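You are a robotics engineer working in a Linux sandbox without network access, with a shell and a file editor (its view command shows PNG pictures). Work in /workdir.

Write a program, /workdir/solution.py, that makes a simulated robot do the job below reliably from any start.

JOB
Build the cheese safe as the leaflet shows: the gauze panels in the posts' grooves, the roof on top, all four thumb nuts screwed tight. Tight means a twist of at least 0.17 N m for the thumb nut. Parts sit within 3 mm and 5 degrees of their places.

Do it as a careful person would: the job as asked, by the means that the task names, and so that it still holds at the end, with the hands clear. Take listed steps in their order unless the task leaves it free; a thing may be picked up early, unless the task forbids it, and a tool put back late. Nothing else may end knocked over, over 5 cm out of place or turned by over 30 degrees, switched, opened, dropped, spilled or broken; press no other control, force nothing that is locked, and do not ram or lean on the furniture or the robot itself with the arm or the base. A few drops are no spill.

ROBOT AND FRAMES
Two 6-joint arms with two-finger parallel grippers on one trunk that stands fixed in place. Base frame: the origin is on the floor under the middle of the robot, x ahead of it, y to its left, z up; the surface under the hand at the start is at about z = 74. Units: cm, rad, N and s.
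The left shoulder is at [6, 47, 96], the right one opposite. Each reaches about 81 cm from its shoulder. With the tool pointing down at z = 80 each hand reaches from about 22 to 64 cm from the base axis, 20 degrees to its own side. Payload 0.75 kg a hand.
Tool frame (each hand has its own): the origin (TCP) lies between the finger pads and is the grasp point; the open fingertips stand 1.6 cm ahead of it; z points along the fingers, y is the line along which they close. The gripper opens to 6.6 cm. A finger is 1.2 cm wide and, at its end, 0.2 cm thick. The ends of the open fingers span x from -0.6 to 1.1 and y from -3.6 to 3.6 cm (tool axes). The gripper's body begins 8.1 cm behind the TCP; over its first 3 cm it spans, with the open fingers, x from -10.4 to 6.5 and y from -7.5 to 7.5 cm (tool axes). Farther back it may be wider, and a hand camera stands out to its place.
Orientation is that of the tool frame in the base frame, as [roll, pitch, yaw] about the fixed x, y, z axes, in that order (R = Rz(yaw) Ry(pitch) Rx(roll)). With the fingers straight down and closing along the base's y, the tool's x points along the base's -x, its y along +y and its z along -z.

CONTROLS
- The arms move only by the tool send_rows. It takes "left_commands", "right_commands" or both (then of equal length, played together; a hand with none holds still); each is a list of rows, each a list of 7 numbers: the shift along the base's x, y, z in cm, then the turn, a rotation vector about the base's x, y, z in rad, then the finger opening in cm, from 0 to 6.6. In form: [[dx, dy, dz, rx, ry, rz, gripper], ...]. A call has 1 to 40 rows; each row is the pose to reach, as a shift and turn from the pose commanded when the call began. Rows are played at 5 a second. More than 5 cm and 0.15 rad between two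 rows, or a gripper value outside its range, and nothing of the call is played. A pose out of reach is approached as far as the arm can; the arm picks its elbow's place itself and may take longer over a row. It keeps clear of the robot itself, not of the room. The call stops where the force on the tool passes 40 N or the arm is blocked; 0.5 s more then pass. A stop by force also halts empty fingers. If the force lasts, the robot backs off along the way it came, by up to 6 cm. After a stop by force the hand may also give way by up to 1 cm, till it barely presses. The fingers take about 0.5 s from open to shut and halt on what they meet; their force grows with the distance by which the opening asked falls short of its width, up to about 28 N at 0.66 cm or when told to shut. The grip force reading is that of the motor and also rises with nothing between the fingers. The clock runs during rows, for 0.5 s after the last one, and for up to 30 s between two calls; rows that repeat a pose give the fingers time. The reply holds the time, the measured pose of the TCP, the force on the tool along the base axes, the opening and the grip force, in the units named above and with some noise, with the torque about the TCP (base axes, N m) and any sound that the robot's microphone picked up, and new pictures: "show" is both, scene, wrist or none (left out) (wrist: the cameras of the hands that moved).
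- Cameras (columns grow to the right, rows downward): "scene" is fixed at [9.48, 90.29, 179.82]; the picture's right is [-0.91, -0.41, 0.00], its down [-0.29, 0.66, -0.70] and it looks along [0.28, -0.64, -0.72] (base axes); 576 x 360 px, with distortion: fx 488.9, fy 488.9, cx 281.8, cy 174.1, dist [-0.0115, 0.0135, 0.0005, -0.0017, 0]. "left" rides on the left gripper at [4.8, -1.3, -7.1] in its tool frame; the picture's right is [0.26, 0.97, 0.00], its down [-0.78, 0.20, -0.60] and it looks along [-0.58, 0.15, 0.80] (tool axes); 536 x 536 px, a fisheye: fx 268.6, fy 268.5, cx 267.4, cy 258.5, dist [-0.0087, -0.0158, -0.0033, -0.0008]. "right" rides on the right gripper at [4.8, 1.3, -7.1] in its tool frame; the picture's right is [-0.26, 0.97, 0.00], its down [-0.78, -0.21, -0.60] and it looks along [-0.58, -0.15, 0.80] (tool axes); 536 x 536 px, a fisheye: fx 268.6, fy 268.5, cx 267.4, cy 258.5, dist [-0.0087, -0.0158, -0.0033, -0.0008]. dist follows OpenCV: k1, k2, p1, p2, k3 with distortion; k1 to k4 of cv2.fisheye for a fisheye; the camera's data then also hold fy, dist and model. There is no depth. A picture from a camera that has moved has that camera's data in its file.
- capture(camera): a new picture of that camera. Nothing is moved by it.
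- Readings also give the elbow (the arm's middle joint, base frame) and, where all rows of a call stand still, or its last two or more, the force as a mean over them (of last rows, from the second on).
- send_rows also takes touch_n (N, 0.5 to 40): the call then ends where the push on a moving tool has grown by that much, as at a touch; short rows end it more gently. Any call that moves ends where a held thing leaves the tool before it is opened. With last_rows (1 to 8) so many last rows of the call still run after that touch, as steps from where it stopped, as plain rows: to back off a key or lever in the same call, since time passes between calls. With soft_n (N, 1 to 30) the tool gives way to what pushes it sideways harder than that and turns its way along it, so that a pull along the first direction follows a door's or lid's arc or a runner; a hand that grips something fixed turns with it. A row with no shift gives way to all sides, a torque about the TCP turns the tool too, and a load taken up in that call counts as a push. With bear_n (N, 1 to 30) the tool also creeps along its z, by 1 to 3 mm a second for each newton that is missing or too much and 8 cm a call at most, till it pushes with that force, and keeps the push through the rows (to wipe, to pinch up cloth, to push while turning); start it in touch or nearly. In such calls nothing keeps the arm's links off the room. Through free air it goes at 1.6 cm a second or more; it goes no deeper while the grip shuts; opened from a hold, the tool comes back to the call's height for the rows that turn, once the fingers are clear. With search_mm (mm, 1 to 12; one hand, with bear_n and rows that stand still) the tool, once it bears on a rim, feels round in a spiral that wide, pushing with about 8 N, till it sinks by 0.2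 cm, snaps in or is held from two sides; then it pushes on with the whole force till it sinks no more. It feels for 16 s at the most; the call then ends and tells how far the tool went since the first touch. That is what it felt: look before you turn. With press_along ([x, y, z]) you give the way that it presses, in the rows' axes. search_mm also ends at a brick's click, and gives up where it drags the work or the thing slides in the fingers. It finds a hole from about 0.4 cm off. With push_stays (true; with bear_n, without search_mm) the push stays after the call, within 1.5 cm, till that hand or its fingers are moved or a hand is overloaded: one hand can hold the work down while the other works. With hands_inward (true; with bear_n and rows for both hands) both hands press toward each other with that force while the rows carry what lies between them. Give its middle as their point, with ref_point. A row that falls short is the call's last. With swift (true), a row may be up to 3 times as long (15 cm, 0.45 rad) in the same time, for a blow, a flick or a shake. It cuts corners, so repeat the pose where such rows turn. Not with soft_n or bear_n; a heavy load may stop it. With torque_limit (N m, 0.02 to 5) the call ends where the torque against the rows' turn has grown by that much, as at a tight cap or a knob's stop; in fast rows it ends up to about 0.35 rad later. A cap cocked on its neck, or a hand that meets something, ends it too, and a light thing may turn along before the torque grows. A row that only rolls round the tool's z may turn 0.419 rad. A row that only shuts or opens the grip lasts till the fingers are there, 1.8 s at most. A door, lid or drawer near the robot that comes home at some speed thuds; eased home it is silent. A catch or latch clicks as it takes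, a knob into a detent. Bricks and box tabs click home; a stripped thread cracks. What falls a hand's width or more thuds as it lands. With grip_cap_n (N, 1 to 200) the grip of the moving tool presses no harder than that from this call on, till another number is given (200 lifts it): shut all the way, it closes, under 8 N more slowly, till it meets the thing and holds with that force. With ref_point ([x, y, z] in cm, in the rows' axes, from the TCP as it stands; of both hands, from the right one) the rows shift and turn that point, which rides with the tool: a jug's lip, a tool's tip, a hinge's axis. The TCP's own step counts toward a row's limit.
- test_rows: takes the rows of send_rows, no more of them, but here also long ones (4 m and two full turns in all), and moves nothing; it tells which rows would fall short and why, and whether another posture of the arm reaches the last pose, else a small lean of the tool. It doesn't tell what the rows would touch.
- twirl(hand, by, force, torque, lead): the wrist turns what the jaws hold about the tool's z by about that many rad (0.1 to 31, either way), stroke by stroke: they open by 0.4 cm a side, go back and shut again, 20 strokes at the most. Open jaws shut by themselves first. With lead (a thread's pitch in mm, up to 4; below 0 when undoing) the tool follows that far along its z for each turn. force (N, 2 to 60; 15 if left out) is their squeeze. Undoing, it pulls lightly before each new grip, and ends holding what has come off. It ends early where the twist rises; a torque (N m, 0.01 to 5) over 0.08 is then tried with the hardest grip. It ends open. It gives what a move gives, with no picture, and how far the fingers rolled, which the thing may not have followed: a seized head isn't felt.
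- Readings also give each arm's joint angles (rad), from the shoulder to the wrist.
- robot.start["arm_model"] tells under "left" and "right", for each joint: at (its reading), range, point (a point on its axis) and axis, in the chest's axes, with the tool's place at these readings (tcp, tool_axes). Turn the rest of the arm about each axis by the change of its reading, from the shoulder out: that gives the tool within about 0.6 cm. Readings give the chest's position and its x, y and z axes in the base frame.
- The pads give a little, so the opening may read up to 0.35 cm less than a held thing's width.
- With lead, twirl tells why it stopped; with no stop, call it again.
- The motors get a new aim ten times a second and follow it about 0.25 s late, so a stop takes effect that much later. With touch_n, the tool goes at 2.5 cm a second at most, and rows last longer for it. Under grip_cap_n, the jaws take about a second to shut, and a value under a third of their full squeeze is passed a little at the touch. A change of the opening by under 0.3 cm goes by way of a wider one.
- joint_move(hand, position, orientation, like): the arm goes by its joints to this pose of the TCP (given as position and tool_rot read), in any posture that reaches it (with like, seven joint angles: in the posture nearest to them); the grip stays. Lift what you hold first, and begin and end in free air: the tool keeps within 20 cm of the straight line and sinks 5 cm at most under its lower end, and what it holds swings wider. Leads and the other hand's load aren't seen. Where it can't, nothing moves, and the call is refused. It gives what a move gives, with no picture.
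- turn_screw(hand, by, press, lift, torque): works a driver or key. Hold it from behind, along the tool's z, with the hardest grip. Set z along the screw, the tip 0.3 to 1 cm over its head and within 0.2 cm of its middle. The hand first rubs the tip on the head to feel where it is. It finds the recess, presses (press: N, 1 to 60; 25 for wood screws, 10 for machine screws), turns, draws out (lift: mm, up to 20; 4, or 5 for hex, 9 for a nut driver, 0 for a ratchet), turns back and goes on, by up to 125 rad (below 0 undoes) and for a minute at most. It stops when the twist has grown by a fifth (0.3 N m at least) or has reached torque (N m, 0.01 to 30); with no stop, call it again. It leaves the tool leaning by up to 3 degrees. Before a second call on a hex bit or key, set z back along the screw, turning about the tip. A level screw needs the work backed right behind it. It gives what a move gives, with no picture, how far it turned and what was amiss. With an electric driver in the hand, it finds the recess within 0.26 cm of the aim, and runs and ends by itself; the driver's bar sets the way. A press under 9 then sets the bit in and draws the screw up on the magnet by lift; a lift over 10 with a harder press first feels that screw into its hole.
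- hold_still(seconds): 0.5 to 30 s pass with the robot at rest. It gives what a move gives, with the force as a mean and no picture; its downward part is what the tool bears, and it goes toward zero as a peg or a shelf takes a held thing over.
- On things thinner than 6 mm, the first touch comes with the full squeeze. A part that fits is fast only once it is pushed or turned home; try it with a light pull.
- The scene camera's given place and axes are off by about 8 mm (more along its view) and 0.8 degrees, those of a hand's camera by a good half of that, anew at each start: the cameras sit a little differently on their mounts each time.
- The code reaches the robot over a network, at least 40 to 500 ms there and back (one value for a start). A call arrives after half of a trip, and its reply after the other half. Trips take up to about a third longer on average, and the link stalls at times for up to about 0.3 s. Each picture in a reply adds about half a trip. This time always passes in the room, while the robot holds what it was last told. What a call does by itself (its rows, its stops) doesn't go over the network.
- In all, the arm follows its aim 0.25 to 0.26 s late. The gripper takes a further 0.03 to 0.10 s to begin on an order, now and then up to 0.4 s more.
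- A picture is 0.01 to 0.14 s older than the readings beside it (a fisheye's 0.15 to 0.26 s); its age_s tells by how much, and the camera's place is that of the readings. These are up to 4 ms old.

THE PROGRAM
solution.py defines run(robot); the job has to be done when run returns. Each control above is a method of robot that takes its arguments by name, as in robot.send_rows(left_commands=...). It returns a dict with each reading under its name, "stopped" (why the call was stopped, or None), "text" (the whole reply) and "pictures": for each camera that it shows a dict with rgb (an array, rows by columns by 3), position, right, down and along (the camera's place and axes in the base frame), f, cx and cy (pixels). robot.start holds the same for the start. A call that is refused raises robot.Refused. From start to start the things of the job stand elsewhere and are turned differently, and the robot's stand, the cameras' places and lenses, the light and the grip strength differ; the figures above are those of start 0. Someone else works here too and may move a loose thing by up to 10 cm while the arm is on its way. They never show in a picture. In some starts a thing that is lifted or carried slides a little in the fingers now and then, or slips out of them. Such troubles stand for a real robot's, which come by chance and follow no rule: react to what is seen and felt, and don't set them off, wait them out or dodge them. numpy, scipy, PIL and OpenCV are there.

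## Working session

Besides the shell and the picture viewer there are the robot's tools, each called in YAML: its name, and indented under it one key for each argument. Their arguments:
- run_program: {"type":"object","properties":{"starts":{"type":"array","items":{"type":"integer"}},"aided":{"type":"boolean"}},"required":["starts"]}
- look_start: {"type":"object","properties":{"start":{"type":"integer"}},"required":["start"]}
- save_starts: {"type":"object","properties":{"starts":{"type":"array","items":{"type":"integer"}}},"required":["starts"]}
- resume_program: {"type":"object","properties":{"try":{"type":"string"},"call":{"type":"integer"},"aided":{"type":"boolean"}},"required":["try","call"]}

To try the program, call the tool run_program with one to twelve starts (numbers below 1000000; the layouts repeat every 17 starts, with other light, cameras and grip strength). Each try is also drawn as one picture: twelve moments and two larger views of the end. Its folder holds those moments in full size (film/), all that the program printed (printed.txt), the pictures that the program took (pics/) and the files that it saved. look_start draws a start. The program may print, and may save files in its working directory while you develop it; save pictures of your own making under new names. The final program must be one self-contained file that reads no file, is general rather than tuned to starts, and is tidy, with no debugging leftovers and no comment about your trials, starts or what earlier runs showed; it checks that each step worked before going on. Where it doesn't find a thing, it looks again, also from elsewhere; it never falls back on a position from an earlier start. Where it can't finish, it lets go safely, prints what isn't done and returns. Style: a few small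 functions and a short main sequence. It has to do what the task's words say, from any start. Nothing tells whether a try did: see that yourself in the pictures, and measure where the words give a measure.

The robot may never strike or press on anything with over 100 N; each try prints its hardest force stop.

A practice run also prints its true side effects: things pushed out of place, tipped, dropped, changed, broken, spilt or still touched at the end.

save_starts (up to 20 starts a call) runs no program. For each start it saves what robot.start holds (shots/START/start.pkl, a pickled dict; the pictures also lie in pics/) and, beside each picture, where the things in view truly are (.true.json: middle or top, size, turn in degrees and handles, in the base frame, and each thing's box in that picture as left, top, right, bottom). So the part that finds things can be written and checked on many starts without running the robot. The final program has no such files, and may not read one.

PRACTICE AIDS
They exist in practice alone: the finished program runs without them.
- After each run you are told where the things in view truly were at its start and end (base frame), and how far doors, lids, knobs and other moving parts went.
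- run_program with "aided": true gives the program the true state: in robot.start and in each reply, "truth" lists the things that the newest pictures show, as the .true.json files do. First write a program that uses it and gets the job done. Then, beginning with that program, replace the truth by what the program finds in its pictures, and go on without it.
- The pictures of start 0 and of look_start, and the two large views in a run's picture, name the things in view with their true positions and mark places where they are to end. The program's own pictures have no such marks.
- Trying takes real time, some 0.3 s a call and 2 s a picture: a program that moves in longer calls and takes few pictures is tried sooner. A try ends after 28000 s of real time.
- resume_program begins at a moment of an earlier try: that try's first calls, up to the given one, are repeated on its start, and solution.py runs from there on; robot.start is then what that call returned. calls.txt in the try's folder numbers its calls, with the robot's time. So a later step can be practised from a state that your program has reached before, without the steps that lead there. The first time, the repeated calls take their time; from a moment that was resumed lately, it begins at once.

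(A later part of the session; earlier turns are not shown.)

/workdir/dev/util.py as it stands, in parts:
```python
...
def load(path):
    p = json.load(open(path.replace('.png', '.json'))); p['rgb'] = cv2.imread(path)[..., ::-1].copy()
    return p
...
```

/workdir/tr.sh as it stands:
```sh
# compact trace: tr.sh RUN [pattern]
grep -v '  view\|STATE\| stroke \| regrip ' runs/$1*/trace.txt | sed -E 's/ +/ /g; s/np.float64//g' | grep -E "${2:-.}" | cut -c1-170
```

```bash
cd /workdir && cat dev/arm.py dev/bench.py dev/devhead.py
```

```text
# ---------------------------------------------------------------- one arm

MOUNT = dict(left=(4.78, -1.26, -7.03, -0.5441, -0.4185, 1.264), right=(4.83, 1.25, -7.01, -0.4485, -0.5822, 1.7588))
SWAY = sigmas(0.06, 0.06, 0.002, 0.002)
OPEN, REACH, EASY_REACH = 6.6, 59.3, 57.5


class Failure(Exception):
    """A step did not work."""


class Slipped(Failure):
    """The part has left the fingers."""


def row_length(a, b):
    """The step between two poses, as a share of the longest row."""
    step = untwist(inv(a) @ b)
    return max(np.linalg.norm(step[:3]) / 4.8, np.linalg.norm(step[3:]) / 0.146, 1e-4)


def between(a, b, count):
    return [a @ twist(untwist(inv(a) @ b) * (k + 1) / count) for k in range(count)]


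class Arm:
    """Moves the true tool, as calibrated by the pictures, and makes up for the friction in the joints."""

    def __init__(self, robot, belief, hand):
        self.robot, self.hand, self.opening, self.held, self.stopped = robot, hand, OPEN, None, None
        self.joints = Joints(belief, hand)
        self.tool = Frame(belief, np.eye(4), self.joints, SWAY)
        self.camera = Frame(belief, twist(MOUNT[hand]), self.tool, sigmas(0.4, 0.4, 0.012, 0.012))
        self.fingers = [Body(belief, 'finger', finger_shape(s), parent=self.tool) for s in (-1, 1)]
        self.read(robot.start)
        self.aim, self.samples = self.neutral(), 0

    def read(self, reply):
        q = ik(self.hand, read_tool(reply, self.hand))
        keep = np.exp(-np.linalg.norm(q - self.joints.q) / 0.4)
        self.tool.state = twist(keep * untwist(self.tool.state))
        self.tool.doubt(SWAY * np.sqrt(1 - keep ** 2), keep)
        self.joints.q, self.reply, self.gap = q, reply, reply[self.hand + '_finger_gap']
        self.roll = SIDE[self.hand] * q[5]
        for side, finger in zip((-1, 1), self.fingers):
            finger.state = pose((0, side * self.gap / 2, 0))

    def neutral(self):
        """The command that keeps the arm where it is without a push."""
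        return fk(self.hand, self.joints.q + np.mean(self.play(self.joints.q), 0))

    def ease(self):
        self.send(between(self.aim, self.neutral(), 2 + int(row_length(self.aim, self.neutral()))))

    def angles(self, T):
        return ik(self.hand, T @ inv(self.tool.state)) - self.joints.state

    def wrist(self, T):
        return T[:3, 3] - HAND * T[:3, 2] - shoulder(self.hand)

    def strain(self, T):
        """Near zero for an easy pose; over 100 for one past the reach or a joint's end, or too near the robot's stand."""
        stretch = np.linalg.norm(self.wrist(T))
        if stretch > REACH:
            return 100 + stretch
        q = self.angles(T)
        room = min((q - LOW).min(), (HIGH - q).min())
        stand = (T[2, 3] < 86.5) * (19.8 + 3.2 * abs(T[0, 1]) + 7 * T[0, 2] + 0.5 * (85 - T[2, 3]) - T[0, 3])
        return max(0, stretch - 55.5) ** 2 + 6 * max(0, stand) ** 2 + 100 * (room < 0.06) + 10 * max(0, 0.3 - room) + 0.2 * abs(q[5])

    def nearest(self, T, reach=EASY_REACH):
        """The pose, drawn in toward the shoulder as far as the reach demands."""
        w = self.wrist(T)
        share = np.sqrt(max(reach ** 2 - w[2] ** 2, 1)) / np.hypot(*w[:2])
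        return pose(np.r_[w[:2], 0] * min(0, share - 1)) @ T

    def play(self, q):
        """How far each joint's command leads the joint while it falls, and while it rises."""
        radius = np.hypot(*self.wrist(fk(self.hand, q))[:2])
        return 1e-3 * np.array([[-1.8, -4 - 0.85 * radius, -11.5, -1.9, -4, -2.8], [1.8, 4 - 0.2 * radius, 2.2, 1.9, 4, 2.8]])

    def send(self, aims, opening=None, **options):
        openings = np.broadcast_to(self.opening if opening is None else opening, len(aims))
        rows = [[*(T[:3, 3] - self.aim[:3, 3]), *rotvec(T[:3, :3] @ self.aim[:3, :3].T), o] for T, o in zip(aims, openings)]
        self.aim, self.opening = aims[-1], openings[-1]
        self.read(self.robot.send_rows(**{self.hand + '_commands': np.array(rows).tolist()}, **options))
        self.stopped = self.reply['stopped'] or ('out of reach' if 'out of reach' in self.reply['text'] else None)
        if self.stopped:
            self.aim, self.samples = self.neutral(), 0
        if self.held and abs(self.gap - self.held.width) > 0.35:
            part, self.held = self.held, None
            raise Slipped('the %s slipped out of the fingers' % part.name)

    def paced(self, stops, speed):
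        """Joint angles, row by row, that pass through the stops and start and end gently."""
        poses = [fk(self.hand, q) for q in stops]
        mark = np.cumsum([0] + [row_length(a, b) for a, b in zip(poses, poses[1:])])
        count = int(1.25 * mark[-1] / speed) + 4
        pace = np.minimum(np.minimum(np.arange(count), np.arange(count)[::-1]) + 0.5, 3.5)
        return np.transpose([np.interp(np.cumsum(pace) / pace.sum(), mark / mark[-1], column) for column in stops.T])

    def course(self, goals):
        """Commands that lead the joints through the given angles, and the way each joint goes last."""
        q, lead, way, aims = self.joints.q, ik(self.hand, self.aim) - self.joints.q, np.zeros(6), [self.aim]
        for goal in goals:
            moves = np.abs(goal - q) > 3e-4
            way = np.where(moves, np.sign(goal - q), way)
            lead, q = np.where(way == 0, lead, np.where(way < 0, *self.play(goal))), np.where(moves, goal, q)
            aim = fk(self.hand, q + lead)
            aims += between(aims[-1], aim, int(row_length(aims[-1], aim)) + 1)
        return aims[1:], way

    def move(self, *poses, speed=1.0, opening=None, free=True, look=False, halts=False, **options):
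        """Go through the poses. free: nothing is touched at the end, so the joints' lead can be taken as usual."""
        before = self.joints.q
        stops = np.array([before] + [np.clip(self.angles(T), LOW + 0.03, HIGH - 0.03) for T in poses])
        legs = [stops[k:k + 2] for k in range(len(poses))] if halts else [stops]
        aims, way = self.course(np.concatenate([self.paced(leg, speed) for leg in legs]))
        aims += aims[-1:] * (1 + look)
        for first in range(0, len(aims), 40):
            last = first + 40 >= len(aims)
            self.send(aims[first:first + 40], opening, **options, **({'show': 'wrist'} if look and last else {}))
            if self.stopped:
                return False
        q = self.joints.q
        lead, usual = ik(self.hand, self.aim) - q, np.where(way < 0, *self.play(q))
        note('move', self, poses[-1], way, lead, usual)  # DEV
        if free:
            self.samples += 1
            gain = max(1 / self.samples, 0.15) * (way != 0) * (np.abs(q - before) > 3e-3)
            self.aim = fk(self.hand, q + lead + gain * (usual - lead))
        return True

    def line(self, T):
        """Poses on the straight line from the tool to T."""
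        return between(self.tool.T, T, 1 + int(2.5 * row_length(self.tool.T, T)))

    def column(self, T, z):
        """Poses from T up to the level z, as straight up as the reach allows."""
        reach, height = max(EASY_REACH, np.linalg.norm(self.wrist(T))), max(z - T[2, 3], 0)
        return [self.nearest(raised(T, h), reach) for h in np.linspace(0, height, 1 + int(np.ceil(height / 3)))]

    def bearing(self, T):
        """A pose as its place, its yaw from the arm's direction, and its lean."""
        R = rot_z(-self.direction(T[:3, 3])) @ T[:3, :3]
        return np.r_[T[:3, 3], np.arctan2(-R[0, 1], R[1, 1]), -np.arcsin(R[2, 0])]

    def direction(self, point):
        return np.arctan2(*(point - shoulder(self.hand))[1::-1])

    def way(self, T, z):
        """Poses that lead up to the level z, across with the load kept level, and down to T."""
        up, back = self.column(self.tool.T, z), self.column(T, z)
        across = np.linspace(self.bearing(up[-1]), self.bearing(back[-1]), 9)[1:-1]
        return up[1:] + [self.nearest(pose(b[:3], down(self.direction(b[:3]) + b[3], b[4]))) for b in across] + back[::-1]

    def grip(self, opening, **options):
        self.send([self.aim] * 2, opening, **options)

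    def view(self):
        """A picture from where the arm rests."""
        if self.hand not in (self.reply.get('pictures') or {}) or self.reply is self.robot.start:
            self.send([self.aim], show='wrist')
        picture, self.reply = self.reply['pictures'][self.hand], dict(self.reply, pictures=None)
        return View(picture, self.camera)


# ---------------------------------------------------------------- the bench and what stands on it

SEATED, NUDGED, ASTRAY = sigmas(0.08, 0.05, 0.01, 0.015), sigmas(0.1, 0.003, 0, 0.01), sigmas(0.6, 0.02, 0.001, 0.06)
LOOKOUTS = (((38, 14, 105), -20, 0), ((52, 20, 104), 10, 15), ((38, 42, 104), -100, -5),
            ((56, 42, 103), -20, 15), ((30, 22, 104), -70, -5), ((42, 2, 103), -45, 25))


def grips(height, yaws, leans, back=0.0, up=0.0):
    return [pose((0, 0, height), down(np.radians(yaw), np.radians(lean))) @ pose((-back, 0, -up)) for yaw in yaws for lean in leans]


# For each kind of part: its grips, its width between the fingers, and in how many turns it looks the same.
HANDLING = dict(post=(grips(8.6, (0, 90, 180, 270), (0, 12, 24, 36), back=0.3), 2.3, 1),
                panel=(grips(9.1, [0], (0, 10, 20)), 0.5, 2),
                roof=(grips(2.9, [0], (0, 10, 20, 30, 40)), 1.8, 2),
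                nut=(grips(0.85, [0], [0], up=1.1) + grips(0.85, [0], (15, 30, 40), back=0.3, up=1.1), 2.25, 12))


class Seat:
    """A pose for a part, on a parent body or in the room, and how deep the part goes in there."""

    def __init__(self, parent, state, depth=0.0):
        self.parent, self.state, self.depth = parent, state, depth

    @property
    def T(self):
        return self.parent.T @ self.state if self.parent else self.state


class Part(Body):
    """A body that is handled, and the seat that it is in."""

    def __init__(self, belief, name, solids, seat=Seat(None, pose((0, 0, TABLE_Z)))):
        super().__init__(belief, name, solids, seat.state, seat.parent, SEATED)
        self.seat, (self.grips, self.width, self.turns) = seat, HANDLING[name]
        self.opening, self.turned = self.width + 1.7, 0.0

    def loosen(self, shift, turn):
        """Allow for the part having slid and turned between the fingers."""
        self.doubt(np.array([shift, 0.02, shift, 0.005, turn, 0.005]), about=inv(self.state))

    def lose(self):
        """Forget where the part is."""
        self.seat = Seat(None, pose(np.r_[self.T[:2, 3], TABLE_Z]))
        self.state, self.parent, self.found = self.seat.state, None, False

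    def height(self, seat):
        """How far the highest corner of its foot is from home in the seat."""
        lowest = self.points[:, 2].min()
        return apply(inv(seat.T) @ self.T, self.points[self.points[:, 2] == lowest])[:, 2].max() - lowest


class Bench:
    """The arms, the things on the table, and a map of where the table shows bare."""

    def __init__(self, robot):
        self.belief = belief = Belief()
        self.arms = [Arm(robot, belief, hand) for hand in SIDE]
        self.base = Body(belief, 'base', BASE, pose((0, 0, TABLE_Z + 2)))
        post_holder = Body(belief, 'post holder', POST_HOLDER, pose((0, 0, TABLE_Z + 2), rot_z(-PI / 2)))
        panel_holder = Body(belief, 'panel holder', PANEL_HOLDER, pose((0, 0, TABLE_Z + 2.2), rot_z(-PI / 2)))
        self.posts = [Part(belief, 'post', POST, Seat(post_holder, pose((x, 0, 0)), 1.3)) for x in POST_SLOTS]
        self.panels = [Part(belief, 'panel', panel_shape(n), Seat(panel_holder, pose((0, y, -1.7)), 1.7)) for y, n in PANEL_SLOTS]
        self.roof, self.nuts = Part(belief, 'roof', ROOF), [Part(belief, 'nut', NUT) for _ in range(4)]
        self.large, self.bare = [self.base, panel_holder, self.roof, post_holder], np.zeros(GRID.shape[:2])
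        self.sockets = [Seat(self.base, pose(np.r_[CORNERS[k], 0], rot_z(k * PI / 2)), 1.3) for k in range(4)]
        self.grooves = [Seat(self.base, pose(np.r_[CORNERS[k] + CORNERS[k - 3], 0] / 2, rot_z(k * PI / 2)), POST_HEIGHT) for k in range(4)]
        self.crown = Seat(self.base, pose((0, 0, POST_HEIGHT)), STUD_HEIGHT)
        self.studs = [Seat(self.base, pose(np.r_[corner, POST_HEIGHT + STUD_HEIGHT])) for corner in CORNERS]

    def vacant(self, seats):
        """The seats that hold no part yet, the farthest from the left shoulder first."""
        taken = [b.seat for b in self.belief.frames if isinstance(b, Part)]
        return sorted((s for s in seats if s not in taken), key=lambda s: -np.linalg.norm(s.T[:3, 3] - shoulder('left')))

    def things(self, *but):
        return [b for b in self.belief.bodies() if b.name != 'finger' and b not in but]

    def top(self):
        """The level above all that stands on the table."""
        return max([TABLE_Z + 13.5] + [apply(b.T, b.points)[:, 2].max() for b in self.things() if b.root.parent is None])

    def look(self, arm, wanted=None):
        """Fit what is near to a new picture, and search it for the wanted thing if that is not in its place."""
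        view = arm.view()
        note('before', self, arm)  # DEV
        arm.joints.doubt(np.full(6, 3e-4))
        if arm.gap > 0.3:
            lock(view, arm.fingers)
        roots = [b for b in self.things() if b.root is b and np.linalg.norm((b.T - arm.tool.T)[:2, 3]) < 3 * b.points.max() + 8]
        wanted = wanted and wanted.root
        shown = []
        for body in sorted(roots, key=lambda b: (b.name == 'nut', b is not wanted)):
            body.doubt(NUDGED / 10)
            if lock(view, body.family()) or (body is wanted or body.parent) and self.recover(view, body):
                shown.append(body)
        note('view', view, arm, roots, shown)  # DEV
        return view, shown

    def recover(self, view, body):
        """Find a thing again that has been moved, or has slid in the fingers."""
        saved = self.belief.save()
        body.loosen(0.5, 0.2) if body.parent else body.doubt(ASTRAY)
        if lock(view, body.family(), 0.45):
            return True
        self.belief.restore(saved)
        if body.name == 'nut' and not body.parent:
            return find_nut(view, body, body.T[:3, 3], 14)
        return not body.parent and search(view, body, 14)

    def missing(self):
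        return [b for b in self.large + self.nuts if not b.found]

    def survey(self, least=0):
        """Look round with both hands from at least so many places, and from more as long as something is missing."""
        stops = [(arm, *lookout) for half in (LOOKOUTS[:3], LOOKOUTS[3:]) for arm in self.arms for lookout in half]
        for k, (arm, (x, y, z), yaw, lean) in enumerate(stops):
            if k < least or self.missing():
                side = -SIDE[arm.hand]
                self.travel(arm, pose((x, side * y, z), down(np.radians(side * yaw), np.radians(lean))), look=True)
                self.scan(arm)

    def scan(self, arm):
        view, shown = self.look(arm)
        for body in self.large:
            if not body.found:
                search(view, body, 200)
            elif body not in shown and not body.parent and not lock(view, body.family(), 0.45):
                search(view, body, 14)
        levels = [(np.array([40, 0, TABLE_Z]), 200)] + [(apply(self.roof.T, (0, 0, ROOF_THICKNESS)), 14)] * bool(self.roof.parent)
        for nut in self.nuts:
            if not nut.found and not any(find_nut(view, nut, *level) for level in levels):
                break
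        f, seen = from_above(view, TABLE_Z, covered(view, self.belief.bodies()))
        self.bare += seen * np.where(could_be('table', f), 1, -1)
        note('view', view, arm, self.large + self.nuts, [b for b in self.large + self.nuts if b.found])  # DEV

    def travel(self, arm, T, **options):
        """Take the hand to T over the top of everything, with the other hand out of the way."""
        for other in self.arms:
            if other is not arm:
                self.park(other)
        hang = -(apply(arm.held.T, arm.held.points) - arm.tool.T[:3, 3])[:, 2].min() if arm.held else 0
        if not arm.move(*arm.way(T, self.top() + max(hang, 2) + 2.5), **options):
            raise Failure('the %s arm was stopped on its way: %s' % (arm.hand, arm.stopped))

    def watch(self, worker, place):
        """The other hand, set to look at a place from its own side."""
        arm = next(other for other in self.arms if other is not worker)
        yaw = arm.direction(place)
        post = pose(np.r_[place[:2] - 21 * rot_z(yaw)[:2, 0], 102], down(yaw, 0.7))
        if np.linalg.norm((arm.tool.T - post)[:3, 3]) > 3:
            arm.move(*arm.way(post, 100), look=True)
        return arm

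    def park(self, arm):
        rest = pose((27, -45 * SIDE[arm.hand], 101), down(0))
        if np.linalg.norm((arm.tool.T - rest)[:3, 3]) > 5:
            arm.move(*arm.way(rest, self.top() + 5))




import pickle, time, os
LOG = []
RESUME = None
np.set_printoptions(precision=2, suppress=True, linewidth=200)
D = np.radians
def fmt(a):
    if isinstance(a, (float, np.floating)): return '%.2f' % a
    if isinstance(a, np.ndarray) and a.shape == (6,): return '[%.2f %.2f %.2f|%.0f %.0f %.0f]' % (*a[:3], *(1e3 * a[3:]))
    return str(a)
def say(*a):
    with open('trace.txt', 'a') as f: print('c%d t%.0f' % (Spy.calls, Spy.clock), *map(fmt, a), file=f)
def note(kind, *a):
    if kind == 'move':
        arm, T, way, lead, usual = a
        LOG.append(dict(kind=kind, h=arm.hand, q=arm.joints.q, goal=arm.angles(T), way=way, lead=lead, usual=usual, force=arm.reply[arm.hand + '_contact_force']))
    if kind == 'view':
        view, arm, used, shown = a
        im = cv2.resize(view.rgb.astype(np.uint8), None, fx=1.5, fy=1.5, interpolation=cv2.INTER_CUBIC)
        for uv, good, _ in view.drawn.values():
            for p, g in zip(uv, good): cv2.circle(im, np.int32(((p + .5) * 1.5 - .5) * 16), 12, (0, 255, 0) if g else (255, 0, 0), -1, cv2.LINE_AA, 4)
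        cv2.imwrite('v%03d.jpg' % Spy.calls, im[..., ::-1], [1, 88])
        say('  view', arm.hand[0], 'fing %.2f' % np.mean([f.score for f in arm.fingers]), ' '.join(
            ('' if r in shown else 'LOST') + '(' + ' '.join('%s:%.2f/%d' % (b.name, b.score, b.count) for b in r.family() if b.count) + ')' for r in used))
    if kind == 'say': say(*a)
    if kind == 'nut': report(*a)
    if kind == 'after': AFTER(*a)
    if kind == 'search': say('  search', a[0].name, a[1], np.round(a[2], 2))
    if kind == 'state': pickle.dump(dump_state(a[0]), open('state%03d.pkl' % Spy.calls, 'wb')); say('STATE', Spy.calls)
    if kind == 'before':
        LOG.append(dict(kind=kind, call=Spy.calls, state=dump_state(a[0]), h=a[1].hand))
    if kind == 'resume' and RESUME:
        load_state(a[0], pickle.load(open(RESUME, 'rb'))); return True
AFTER = lambda *a: None
def tr(arm, word, near=None, r=3):
    return [(x['centre'], x['yaw'], x['tilt']) for x in arm.reply.get('truth') or [] if word in x['name'] and (near is None or np.hypot(*(np.array(x['centre']) - near)[:2]) < r)]
def report(tag, arm, nut):
    r = arm.reply; seat = nut.seat if nut.parent is not arm.tool else nut; n = tr(arm, 'nut', seat.T[:3, 3], 3); ro = tr(arm, 'roof')
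    say(tag, 'tz %.2f' % r[arm.hand + '_wrist_torque'][2], 'roll %.3f' % arm.roll, 'lead6 %.0f' % (1e3 * (ik(arm.hand, arm.aim) - arm.joints.q)[5]),
        'gap', arm.gap, 'gf', r[arm.hand + '_grip_force'], 'tool', arm.tool.T[:3, 3] - seat.T[:3, 3], r[arm.hand + '_contact_force'], 'nut', n and ro and (n[0][0], n[0][1] - ro[0][1]), 'roof', ro)
class Spy:
    calls = 0; clock = 0
    def __init__(s, robot): s.robot = robot; s.start = robot.start; s.Refused = robot.Refused; s.t0 = time.time()
    def __getattr__(s, name):
        def call(**kw):
            t = time.time(); r = getattr(s.robot, name)(**kw); Spy.calls += 1; Spy.clock = r['clock']
            LOG.append(dict(kind='call', name=name, kw=kw, reply=r, real=time.time() - t))
            if r.get('stopped'): say('  STOP', r['stopped'])
            if any(w in r['text'] for w in ('sound', 'heard', 'thud', 'crack', 'click')): say('  SOUND', extra(r))
            return r
        return call
def run(robot):
    robot = Spy(robot)
    try: main(robot)
    finally:
        print('calls', Spy.calls, 'clock', round(Spy.clock), 'real', round(time.time() - robot.t0), 'in calls', round(sum(l.get('real', 0) for l in LOG)))
        pickle.dump(LOG, open('log.pkl', 'wb'))
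def tpose(t, dz=0): return pose(np.array(t['centre']) + [0, 0, dz], rot_z(D(t['yaw'])))
def extra(r):
    skip = ('clock', 'left_', 'right_', 'chest', 'left joints', 'right joints', 'truth')
    return ' | '.join(l for l in r['text'].split('\n') if not l.startswith(skip))[:600]
def all_seats(b): return b.sockets + b.grooves + [b.crown] + b.studs
def dump_state(b):
    B = b.belief; ix = {id(f): i for i, f in enumerate(B.frames)}
    seat = lambda s: all_seats(b).index(s) if s in all_seats(b) else (ix.get(id(s.parent)), s.state, s.depth)
    return dict(cov=B.cov.copy(), frames=[(f.state, ix.get(id(f.parent)), f.found, seat(f.seat) if hasattr(f, 'seat') else None) for f in B.frames],
                turned=[n.turned for n in b.nuts], arms=[(a.aim, a.opening, a.joints.q, ix.get(id(a.held)), a.gap) for a in b.arms], bare=b.bare.astype(np.int8))
def load_state(b, S, read=True):
    B = b.belief; B.cov = S['cov'].copy(); fr = lambda p: None if p is None else B.frames[p]; b.bare = S['bare'].astype(float)
    for f, (s, p, k, seat) in zip(B.frames, S['frames']):
        f.state, f.parent, f.found = s, fr(p), k
        if seat is not None: f.seat = all_seats(b)[seat] if isinstance(seat, int) else Seat(fr(seat[0]), *seat[1:])
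    for n, t in zip(b.nuts, S.get('turned', ())): n.turned = t
    for a, (aim, o, q, held, gap) in zip(b.arms, S['arms']):
        a.aim, a.opening, a.joints.q, a.held, a.gap = aim, o, q, fr(held), gap
        if read: a.read(a.reply); a.samples = 3
```

run_program:
  starts: [74]
  aided: true

```text
start 74: the program ran to its end; ended at 1221 s after 382 calls; force stops 0; side effects: none; picture: runs/028_start74/film.png
truly, at the start (base frame, cm): cheese safe base middle [44.3, 6.8, 75.0], turned 10.0 degrees; corner post middle [62.0, 30.1, 81.0], turned -92.0 degrees; corner post middle [61.8, 24.6, 81.0], turned -92.0 degrees; corner post middle [61.6, 19.1, 81.0], turned -92.0 degrees; corner post middle [61.4, 13.6, 81.0], turned -92.0 degrees; short gauze panel middle [38.0, 28.7, 79.3], turned -85.0 degrees; long gauze panel middle [42.8, 29.1, 79.3], turned -85.0 degrees; short gauze panel middle [47.6, 29.5, 79.3], turned -85.0 degrees; long gauze panel middle [52.3, 29.8, 79.3], turned -85.0 degrees; cheese safe roof middle [48.3, -43.2, 75.9], turned -98.0 degrees; thumb nut middle [66.9, -26.5, 74.6], turned 47.0 degrees; thumb nut middle [67.9, -34.5, 74.6], turned -134.0 degrees; thumb nut middle [47.9, -14.9, 74.6], turned 80.0 degrees; thumb nut middle [55.1, -15.3, 74.6], turned 16.0 degrees
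truly, at the end (base frame, cm): cheese safe base middle [38.5, 6.2, 75.0], turned 77.0 degrees; corner post middle [42.9, -3.6, 81.1], turned 74.0 degrees; corner post middle [30.3, -0.6, 81.1], turned -16.0 degrees; short gauze panel middle [36.6, -2.1, 80.9], turned -13.0 degrees; long gauze panel middle [44.9, 4.7, 80.9], turned -103.0 degrees; cheese safe roof middle [38.6, 6.1, 87.7], turned -103.0 degrees; thumb nut middle [46.8, 13.0, 87.4], turned -71.0 degrees; thumb nut middle [34.1, 15.9, 87.4], turned 59.0 degrees; thumb nut middle [42.9, -3.6, 87.4], turned -70.0 degrees; panel holder middle [45.2, 29.3, 75.1], turned -85.0 degrees
calls 382 clock 1220 real 2922 in calls 2746
```

```bash
cd /workdir && bash ts.sh 028; cat runs/028*/printed.txt
```

```text
== 028_start74 ['c381', 't1214']
   c2 LOST post holder:0.34/79 post:0.13/55 post:0.15/54 post:0.20/61 post:0.15/68
   c4 LOST nut:0.26/38
   c8 t48 site [37.88+4.85j] [80.39] 241.07 3425.37 edge 30.50 [9.05 0. 0. 0. ] [ 38.02 0. 0. 139.38]
   c12 t67 slid [0.01 -0.54 0.10|11 3 -31] [0.74 -1.49 0.00|0 -0 -134] 1.42 [-11.6, -12.1, 1.5]
   c13 t70 slid [0.07 -0.20 -0.01|-5 -1 -3] [-0.05 -0.12 -0.00|-0 -0 7] 1.42 [-13.3, -14.8, 1.5]
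   c16 t78 site [38.04+6.54j] [81.13] 159.86 292.88 edge 30.50 [86.11 0. 0. 0. ] [ 7.74 0. 0. 29.75]
   c17 LOST post:0.00/3 post:0.05/22 post:0.13/30 post:0.22/37
   c20 LOST post:0.00/3 post:0.00/9 post:0.00/15 post:0.00/14
   c20 t92 slid [-0.42 -0.34 -0.12|5 13 -18] [-0.43 -0.41 -0.01|0 -0 -25] 1.32 [-8.8, -20.0, 2.7]
   c23 t99 site [37.4+5.96j] [79.5] 147.37 154.53 edge 30.50 [15.54 0. 0. 0. ] [ 8.55 0. 0. 28.43]
   c24 LOST post:0.00/7 post:0.11/27 post:0.00/29 post:0.18/38
   c27 LOST post:0.00/4 post:0.00/9 post:0.00/13 post:0.07/15
   c27 t111 slid [-0.23 -0.50 0.05|-2 -4 -7] [-0.17 -0.51 -0.00|-0 -0 -10] 1.34 [11.2, 17.8, -8.6]
   c30 t118 site [37.87+6.57j] [78.71] 133.96 152.08 edge 30.50 [45.52 0. 0. 0. ] [ 8.55 0. 0. 13.43]
   c31 LOST post:0.00/5 post:0.00/22 post:0.03/32 post:0.09/33
   c34 LOST post:0.00/4 post:0.00/8 post:0.00/13 post:0.00/14
   c34 t130 slid [-0.28 -0.25 -0.11|5 8 -9] [-0.21 -0.37 -0.00|0 -0 -14] 1.31 [-9.4, -18.5, 3.1]
   c37 t138 site [38.29+6.21j] [77.91] 126.86 126.86 edge 30.50 [36.81 0. 0. 0. ] [21.07 0. 0. 27.06]
   c125 LOST panel holder:0.14/63
   c161 LOST roof:0.40/63
   c165 LOST roof:0.44/66
   c167 LOST roof:0.44/64
   c195 LOST post:0.62/8 roof:0.22/116
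   c214 LOST post:0.27/11 roof:0.27/121
   c222 t811 STOP stopped in row 9 (left hand): the held thing left the tool; the commanded pose is now the measured one
   c222 t811 SLIPPED
   c268 TWIST 35.43 .21 | | | .18 .42 .50
   c302 TWIST 34.90 .34 .46 .46
   c339 TWIST 35.41 .20 .30 .37 .43 .49
   c379 TWIST 35.64 .19 .30 .33 .38 .43 .47
   c37 poL12*x3; c47 poR12x3; c57 poL12[placed 0.25]x5; c69 poL24x3; c78 poL36x5; c89 paL20(0.24)x3; c100 paL10(0.10)(0.13)x6; c117 paL0(0.07)x3; c129 paL0(0.08)x3; c141 roR30x11; c170 nuR0x2; c180 nuR0x2; c189 nuR30*x2; c197 nuL0x2; c207 nuR30*x2; c216 nuL0x0; c224 nuL0x2
calls 382 clock 1220 real 2922 in calls 2746
```

View /workdir/runs/028_start74/film.png

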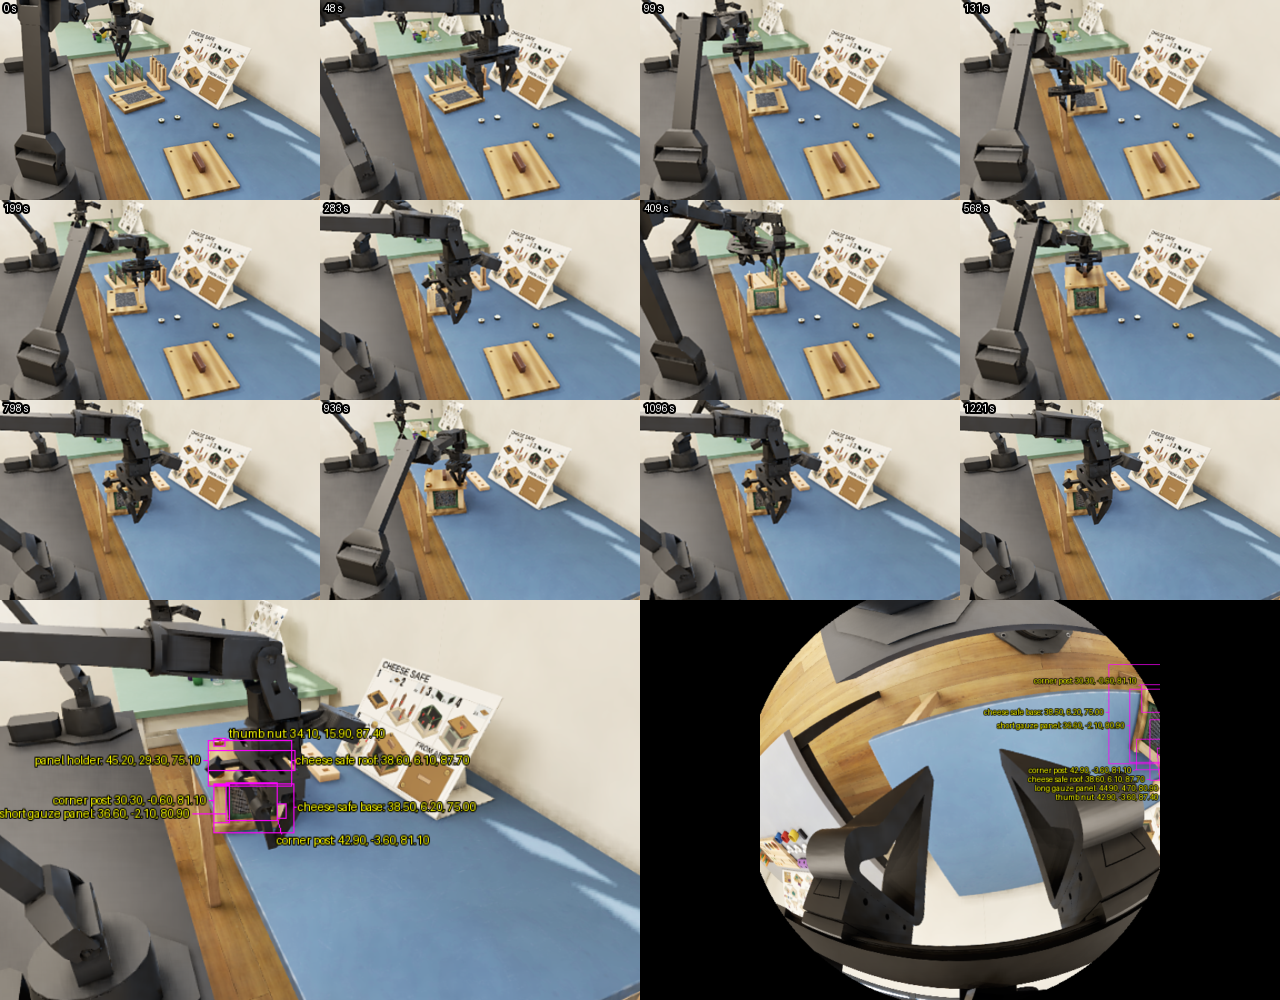

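```bash
cd /workdir && bash tr.sh 028 '^c(2[0-3][0-9]) ' | cut -c1-200; python3 - <<'P'
import pickle,numpy as np
L=pickle.load(open('runs/028_start74/log.pkl','rb'))
C=[l for l in L if l['kind']=='call']
t0=0
import collections
acc=collections.OrderedDict()
marks=[(8,'survey'),(37,'slide'),(89,'posts'),(141,'panels'),(170,'roof'),(232,'nuts'),(400,'tighten')]
for i,c in enumerate(C):
    k=next(n for m,n in marks if i<m)
    a=acc.setdefault(k,[0,0,0,0]); a[0]+=1; a[1]+=c['reply']['clock']-t0; a[2]+=c['real']; a[3]+=len(c['reply'].get('pictures') or {}); t0=c['reply']['clock']
for k,a in acc.items(): print(k,np.round(a))
P
```

```text
c201 t740 pick nut left [-0.01 -0.04 0.07|-2 -1 5] 2.35
c203 t744 at nut [-0.10 -0.17 1.40|-0 6 -5] 1.41 in hand [-0.03 0.07 2.01] lean 0 0.77 2.35 [3.3, -3.3, 6.0]
c204 t748 at nut [-0.11 -0.06 -0.08|-6 3 -3] -0.07 in hand [-0.03 0.05 2. ] lean 1 0.73 2.35 [8.6, -5.9, 9.3]
c207 t756 placed [-0.01 -0.05 -0.00|0 0 0] 0.61 56
c207 t756 route nut 27.28 right lean 30.00 [33.73 10.87 86.91] False
c211 t774 pick nut right [-0.42 0.00 -0.05|1 -12 3] 2.40
c213 t782 at nut [0.13 -0.21 1.62|-6 15 -0] 1.64 in hand [-0.12 -0.01 2.23] lean 32 0.66 2.40 [1.6, 2.6, 4.9]
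c214 t785 at nut [0.13 -0.10 0.10|2 13 3] 0.11 in hand [-0.14 -0.01 2.22] lean 33 0.69 2.40 [5.0, 9.6, 9.6]
c216 t792 placed [0.25 -0.13 0.01|0 0 0] 0.59 70
c216 t792 route nut 6.61 left lean 0.00 [33.81 16. 87.47] True
c220 t806 pick nut left [0.05 -0.03 0.03|-2 0 -1] 2.23
c222 t811 STOP stopped in row 9 (left hand): the held thing left the tool; the commanded pose is now the measured one
c222 t811 SLIPPED
c224 t816 route nut 7.29 left lean 0.00 [33.81 16.04 87.47] True
c227 t827 pick nut left [0.12 -0.01 0.08|3 1 -2] 2.38
c229 t833 at nut [0.07 -0.08 1.50|9 -4 1] 1.51 in hand [-0.17 -0.13 2. ] lean 0 0.70 2.38 [1.2, -2.0, 5.4]
c230 t837 at nut [0.09 0.03 -0.14|5 -5 -1] -0.14 in hand [-0.18 -0.13 2.01] lean 0 0.68 2.38 [0.5, 0.5, 6.5]
c233 t845 placed [-0.04 0.08 -0.00|-0 -0 -0] 0.64 58
survey [ 8. 48. 63.  6.]
slide [ 29.  90. 177.  13.]
posts [ 52. 187. 381.  29.]
panels [ 52. 212. 431.  28.]
roof [ 29.  99. 246.  24.]
nuts [ 62. 206. 410.  27.]
tighten [ 150.  378. 1038.    9.]
```

```bash
cd /workdir && bash tr.sh 028 '^c(14[1-9]|1[56][0-9]|170|5[7-9]|6[0-9]|7[8-9]|8[0-9]|10[0-9]|11[0-7]) ' | cut -c1-200
```

```text
c57 t212 placed [0.01 -0.02 0.01|1 1 -3] 0.43 151
c57 t212 route post 14.51 left lean 12.00 [30.13 -0.65 76.02] True
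c61 t226 pick post left [0.06 0.04 0.06|-0 -0 6] 2.29
c63 t234 at post [-0.15 -0.07 2.75|-4 -1 -8] 2.75 in hand [0.04 0.09 8.68] lean 12 0.38 2.29 [-8.3, 16.4, -0.3]
c64 t238 at post [0.17 -0.14 1.15|-1 -5 -14] 1.16 in hand [0.02 0.1 8.67] lean 12 0.34 2.29 [5.5, -14.6, 16.4]
c65 t242 at post [-0.14 0.25 2.91|9 8 -4] 2.92 in hand [0.02 0.06 8.69] lean 12 0.48 2.29 [4.5, -10.3, -4.9]
c66 t246 at post [0.05 -0.04 0.42|5 4 -5] 0.43 in hand [0.01 0.08 8.7 ] lean 12 0.34 2.29 [2.0, -4.8, 5.4]
c67 t250 at post [0.02 -0.01 0.02|4 2 -2] 0.03 in hand [0.02 0.07 8.7 ] lean 12 0.33 2.29 [5.0, -10.7, 12.4]
c69 t254 placed [0.00 0.03 0.01|-4 -2 4] 0.25 153
c69 t254 route post 7.69 left lean 24.00 [46.39 13.23 76.03] True
c78 t285 placed [-0.05 -0.01 -0.02|0 -0 5] 0.61 194
c78 t285 route post 8.59 left lean 36.00 [33.71 15.93 76.05] True
c81 t295 pick post left [-0.01 0.02 0.05|0 -4 -5] 2.29
c83 t302 at post [0.12 0.14 3.00|17 9 8] 3.02 in hand [-0. 0.26 8.66] lean 35 0.54 2.29 [-0.4, -2.1, 5.6]
c84 t306 at post [0.26 0.24 1.32|-25 -7 -7] 1.35 in hand [-0.02 0.24 8.64] lean 38 0.43 2.29 [0.0, -1.8, 13.4]
c85 t310 at post [-0.08 0.11 2.89|10 3 5] 2.90 in hand [-0.02 0.23 8.63] lean 38 0.52 2.29 [8.5, -10.3, -5.9]
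c86 t315 at post [0.03 -0.06 0.48|-17 -6 -0] 0.50 in hand [-0.02 0.24 8.64] lean 39 0.48 2.29 [0.6, -2.8, 5.5]
c87 t318 at post [0.05 -0.04 0.02|-20 -0 -2] 0.04 in hand [-0.02 0.23 8.63] lean 40 0.45 2.29 [0.0, 0.5, 8.9]
c89 t324 placed [0.00 0.02 0.02|1 0 -2] 0.51 179
c89 t324 route panel 6.30 left lean 20.00 [36.41 -2.05 76.04] True
c100 t370 placed [-0.01 -0.04 -0.01|1 -1 -4] 0.64 250
c100 t370 route panel 11.84 left lean 10.00 [44.63 4.85 76.03] True
c104 t385 pick panel left [-0.01 -0.09 0.00|-0 -3 1] 0.46
c106 t391 at panel [-0.23 -0.11 11.16|2 7 122] 11.21 in hand [-0.03 -0. 9.19] lean 10 0.59 0.46 [-18.2, 18.8, -5.8]
c108 t403 at panel [-0.57 -0.11 7.30|2 69 3] 7.85 in hand [-0.02 0.03 9.22] lean 6 0.46 0.46 [22.6, -21.1, 3.2]
c109 t408 post lean 0.10 ['0.57/58', '0.74/77']
c110 t412 at panel [-0.49 -0.15 0.46|-6 44 -3] 0.81 in hand [0.01 0.03 9.24] lean 4 0.37 0.46 [4.8, -3.6, 13.2]
c111 t418 at panel [0.07 -0.30 10.47|8 -35 124] 10.75 in hand [0.01 0.02 9.69] lean 6 0.62 0.46 [-5.3, 6.3, -0.2]
c113 t430 at panel [-0.15 -0.16 7.40|-2 5 -4] 7.44 in hand [0.03 0.01 9.72] lean 5 0.65 0.46 [23.9, -22.8, 4.1]
c114 t432 post lean 0.13 ['0.77/74', '0.58/52']
c115 t436 at panel [-0.16 -0.01 -0.02|-1 5 -9] 0.02 in hand [0.05 0.01 9.71] lean 5 0.63 0.46 [3.5, -2.4, 8.7]
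c117 t441 placed [0.03 0.01 -0.00|1 4 -6] 0.70 325
c117 t441 route panel 0.80 left lean 0.00 [32.01 7.64 76.06] True
c141 t537 placed [0.05 -0.03 -0.00|-1 3 -3] 0.71 262
c141 t537 route roof 6.47 right lean 30.00 [38.45 6.23 85.84] True
c145 t551 pick roof right [0.01 -0.33 -0.06|3 0 -1] 1.76
c148 t563 at roof [0.05 0.15 2.50|4 18 2] 2.73 in hand [-0.17 -0.13 2.94] lean 30 0.82 1.76 [2.4, 2.4, 3.4]
c150 t570 at roof [0.26 -0.09 1.73|9 -2 -1] 1.82 in hand [-0.15 -0.07 2.93] lean 31 0.90 1.76 [4.4, 6.8, 12.1]
c152 t576 at roof [-0.25 -0.08 2.28|2 16 -3] 2.47 in hand [-0.08 -0.09 2.92] lean 31 0.90 1.76 [14.9, 19.5, -4.0]
c154 t583 at roof [0.18 0.09 0.95|3 -83 2] 1.85 in hand [-0.03 -0.09 2.94] lean 27 0.93 1.76 [-0.1, 0.7, 6.8]
c156 t590 at roof [-0.15 -0.07 2.84|1 8 1] 2.94 in hand [-0.04 -0.11 2.94] lean 27 0.86 1.76 [-11.9, -18.1, -4.7]
c158 t597 at roof [-0.14 0.08 0.87|-4 78 -10] 1.73 in hand [-0.06 -0.12 2.99] lean 32 0.67 1.76 [2.3, 3.2, 6.0]
c160 t604 at roof [-0.11 -0.05 2.66|3 -15 1] 2.83 in hand [-0.04 -0.09 2.95] lean 30 0.89 1.76 [13.7, 20.7, -3.8]
c162 t611 at roof [-0.11 -0.08 0.95|11 80 -7] 1.90 in hand [-0.16 -0.07 2.95] lean 35 0.88 1.76 [3.0, 1.5, 4.8]
c164 t618 at roof [-0.07 0.09 2.66|9 15 1] 2.90 in hand [-0.12 -0.1 2.91] lean 35 0.88 1.76 [13.0, 18.6, -4.3]
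c166 t625 at roof [-0.02 0.08 0.52|-4 6 -1] 0.62 in hand [-0.12 -0.1 2.96] lean 35 0.88 1.76 [1.8, 2.2, 3.1]
c168 t631 at roof [0.04 0.05 0.07|2 2 -4] 0.10 in hand [-0.13 -0.08 2.9 ] lean 36 0.89 1.76 [1.9, 3.0, 7.8]
c170 t636 placed [-0.01 -0.03 0.01|2 3 -1] 0.44 115
c170 t636 route nut 28.56 right lean 0.00 [42.99 -3.44 87.44] True
```

```bash
cd /workdir/runs/028_start74 && ls | grep -v '^v[0-9]\|^state' ; sed -n '20,24p' calls.txt | cut -c1-400; ls pics | head -5; cat pics/$(ls pics | grep json | grep -v true | sed -n 10p) | cut -c1-800; du -sh . ; df -h /workdir | tail -1
```

```text
calls.txt
film
film.png
log.pkl
pics
printed.txt
solution.py
trace.txt
20 92.0 s send_rows
21 94.1 s send_rows
22 95.5 s send_rows
23 99.1 s send_rows
24 103.8 s send_rows
000_left.json
000_left.png
000_right.json
000_right.png
000_scene.json
{"position": [31.15, -2.77, 87.84], "right": [-0.0051, 0.9989, 0.0484], "down": [0.6811, -0.032, 0.7315], "along": [0.7322, 0.0366, -0.6801], "f": 268.6, "cx": 267.4, "cy": 258.5, "fy": 268.5, "dist": [-0.0087, -0.0158, -0.0033, -0.0008], "model": "fisheye", "age_s": 0.177}
219M	.
/dev/vda        252G  3.3G   78G   4% /
```

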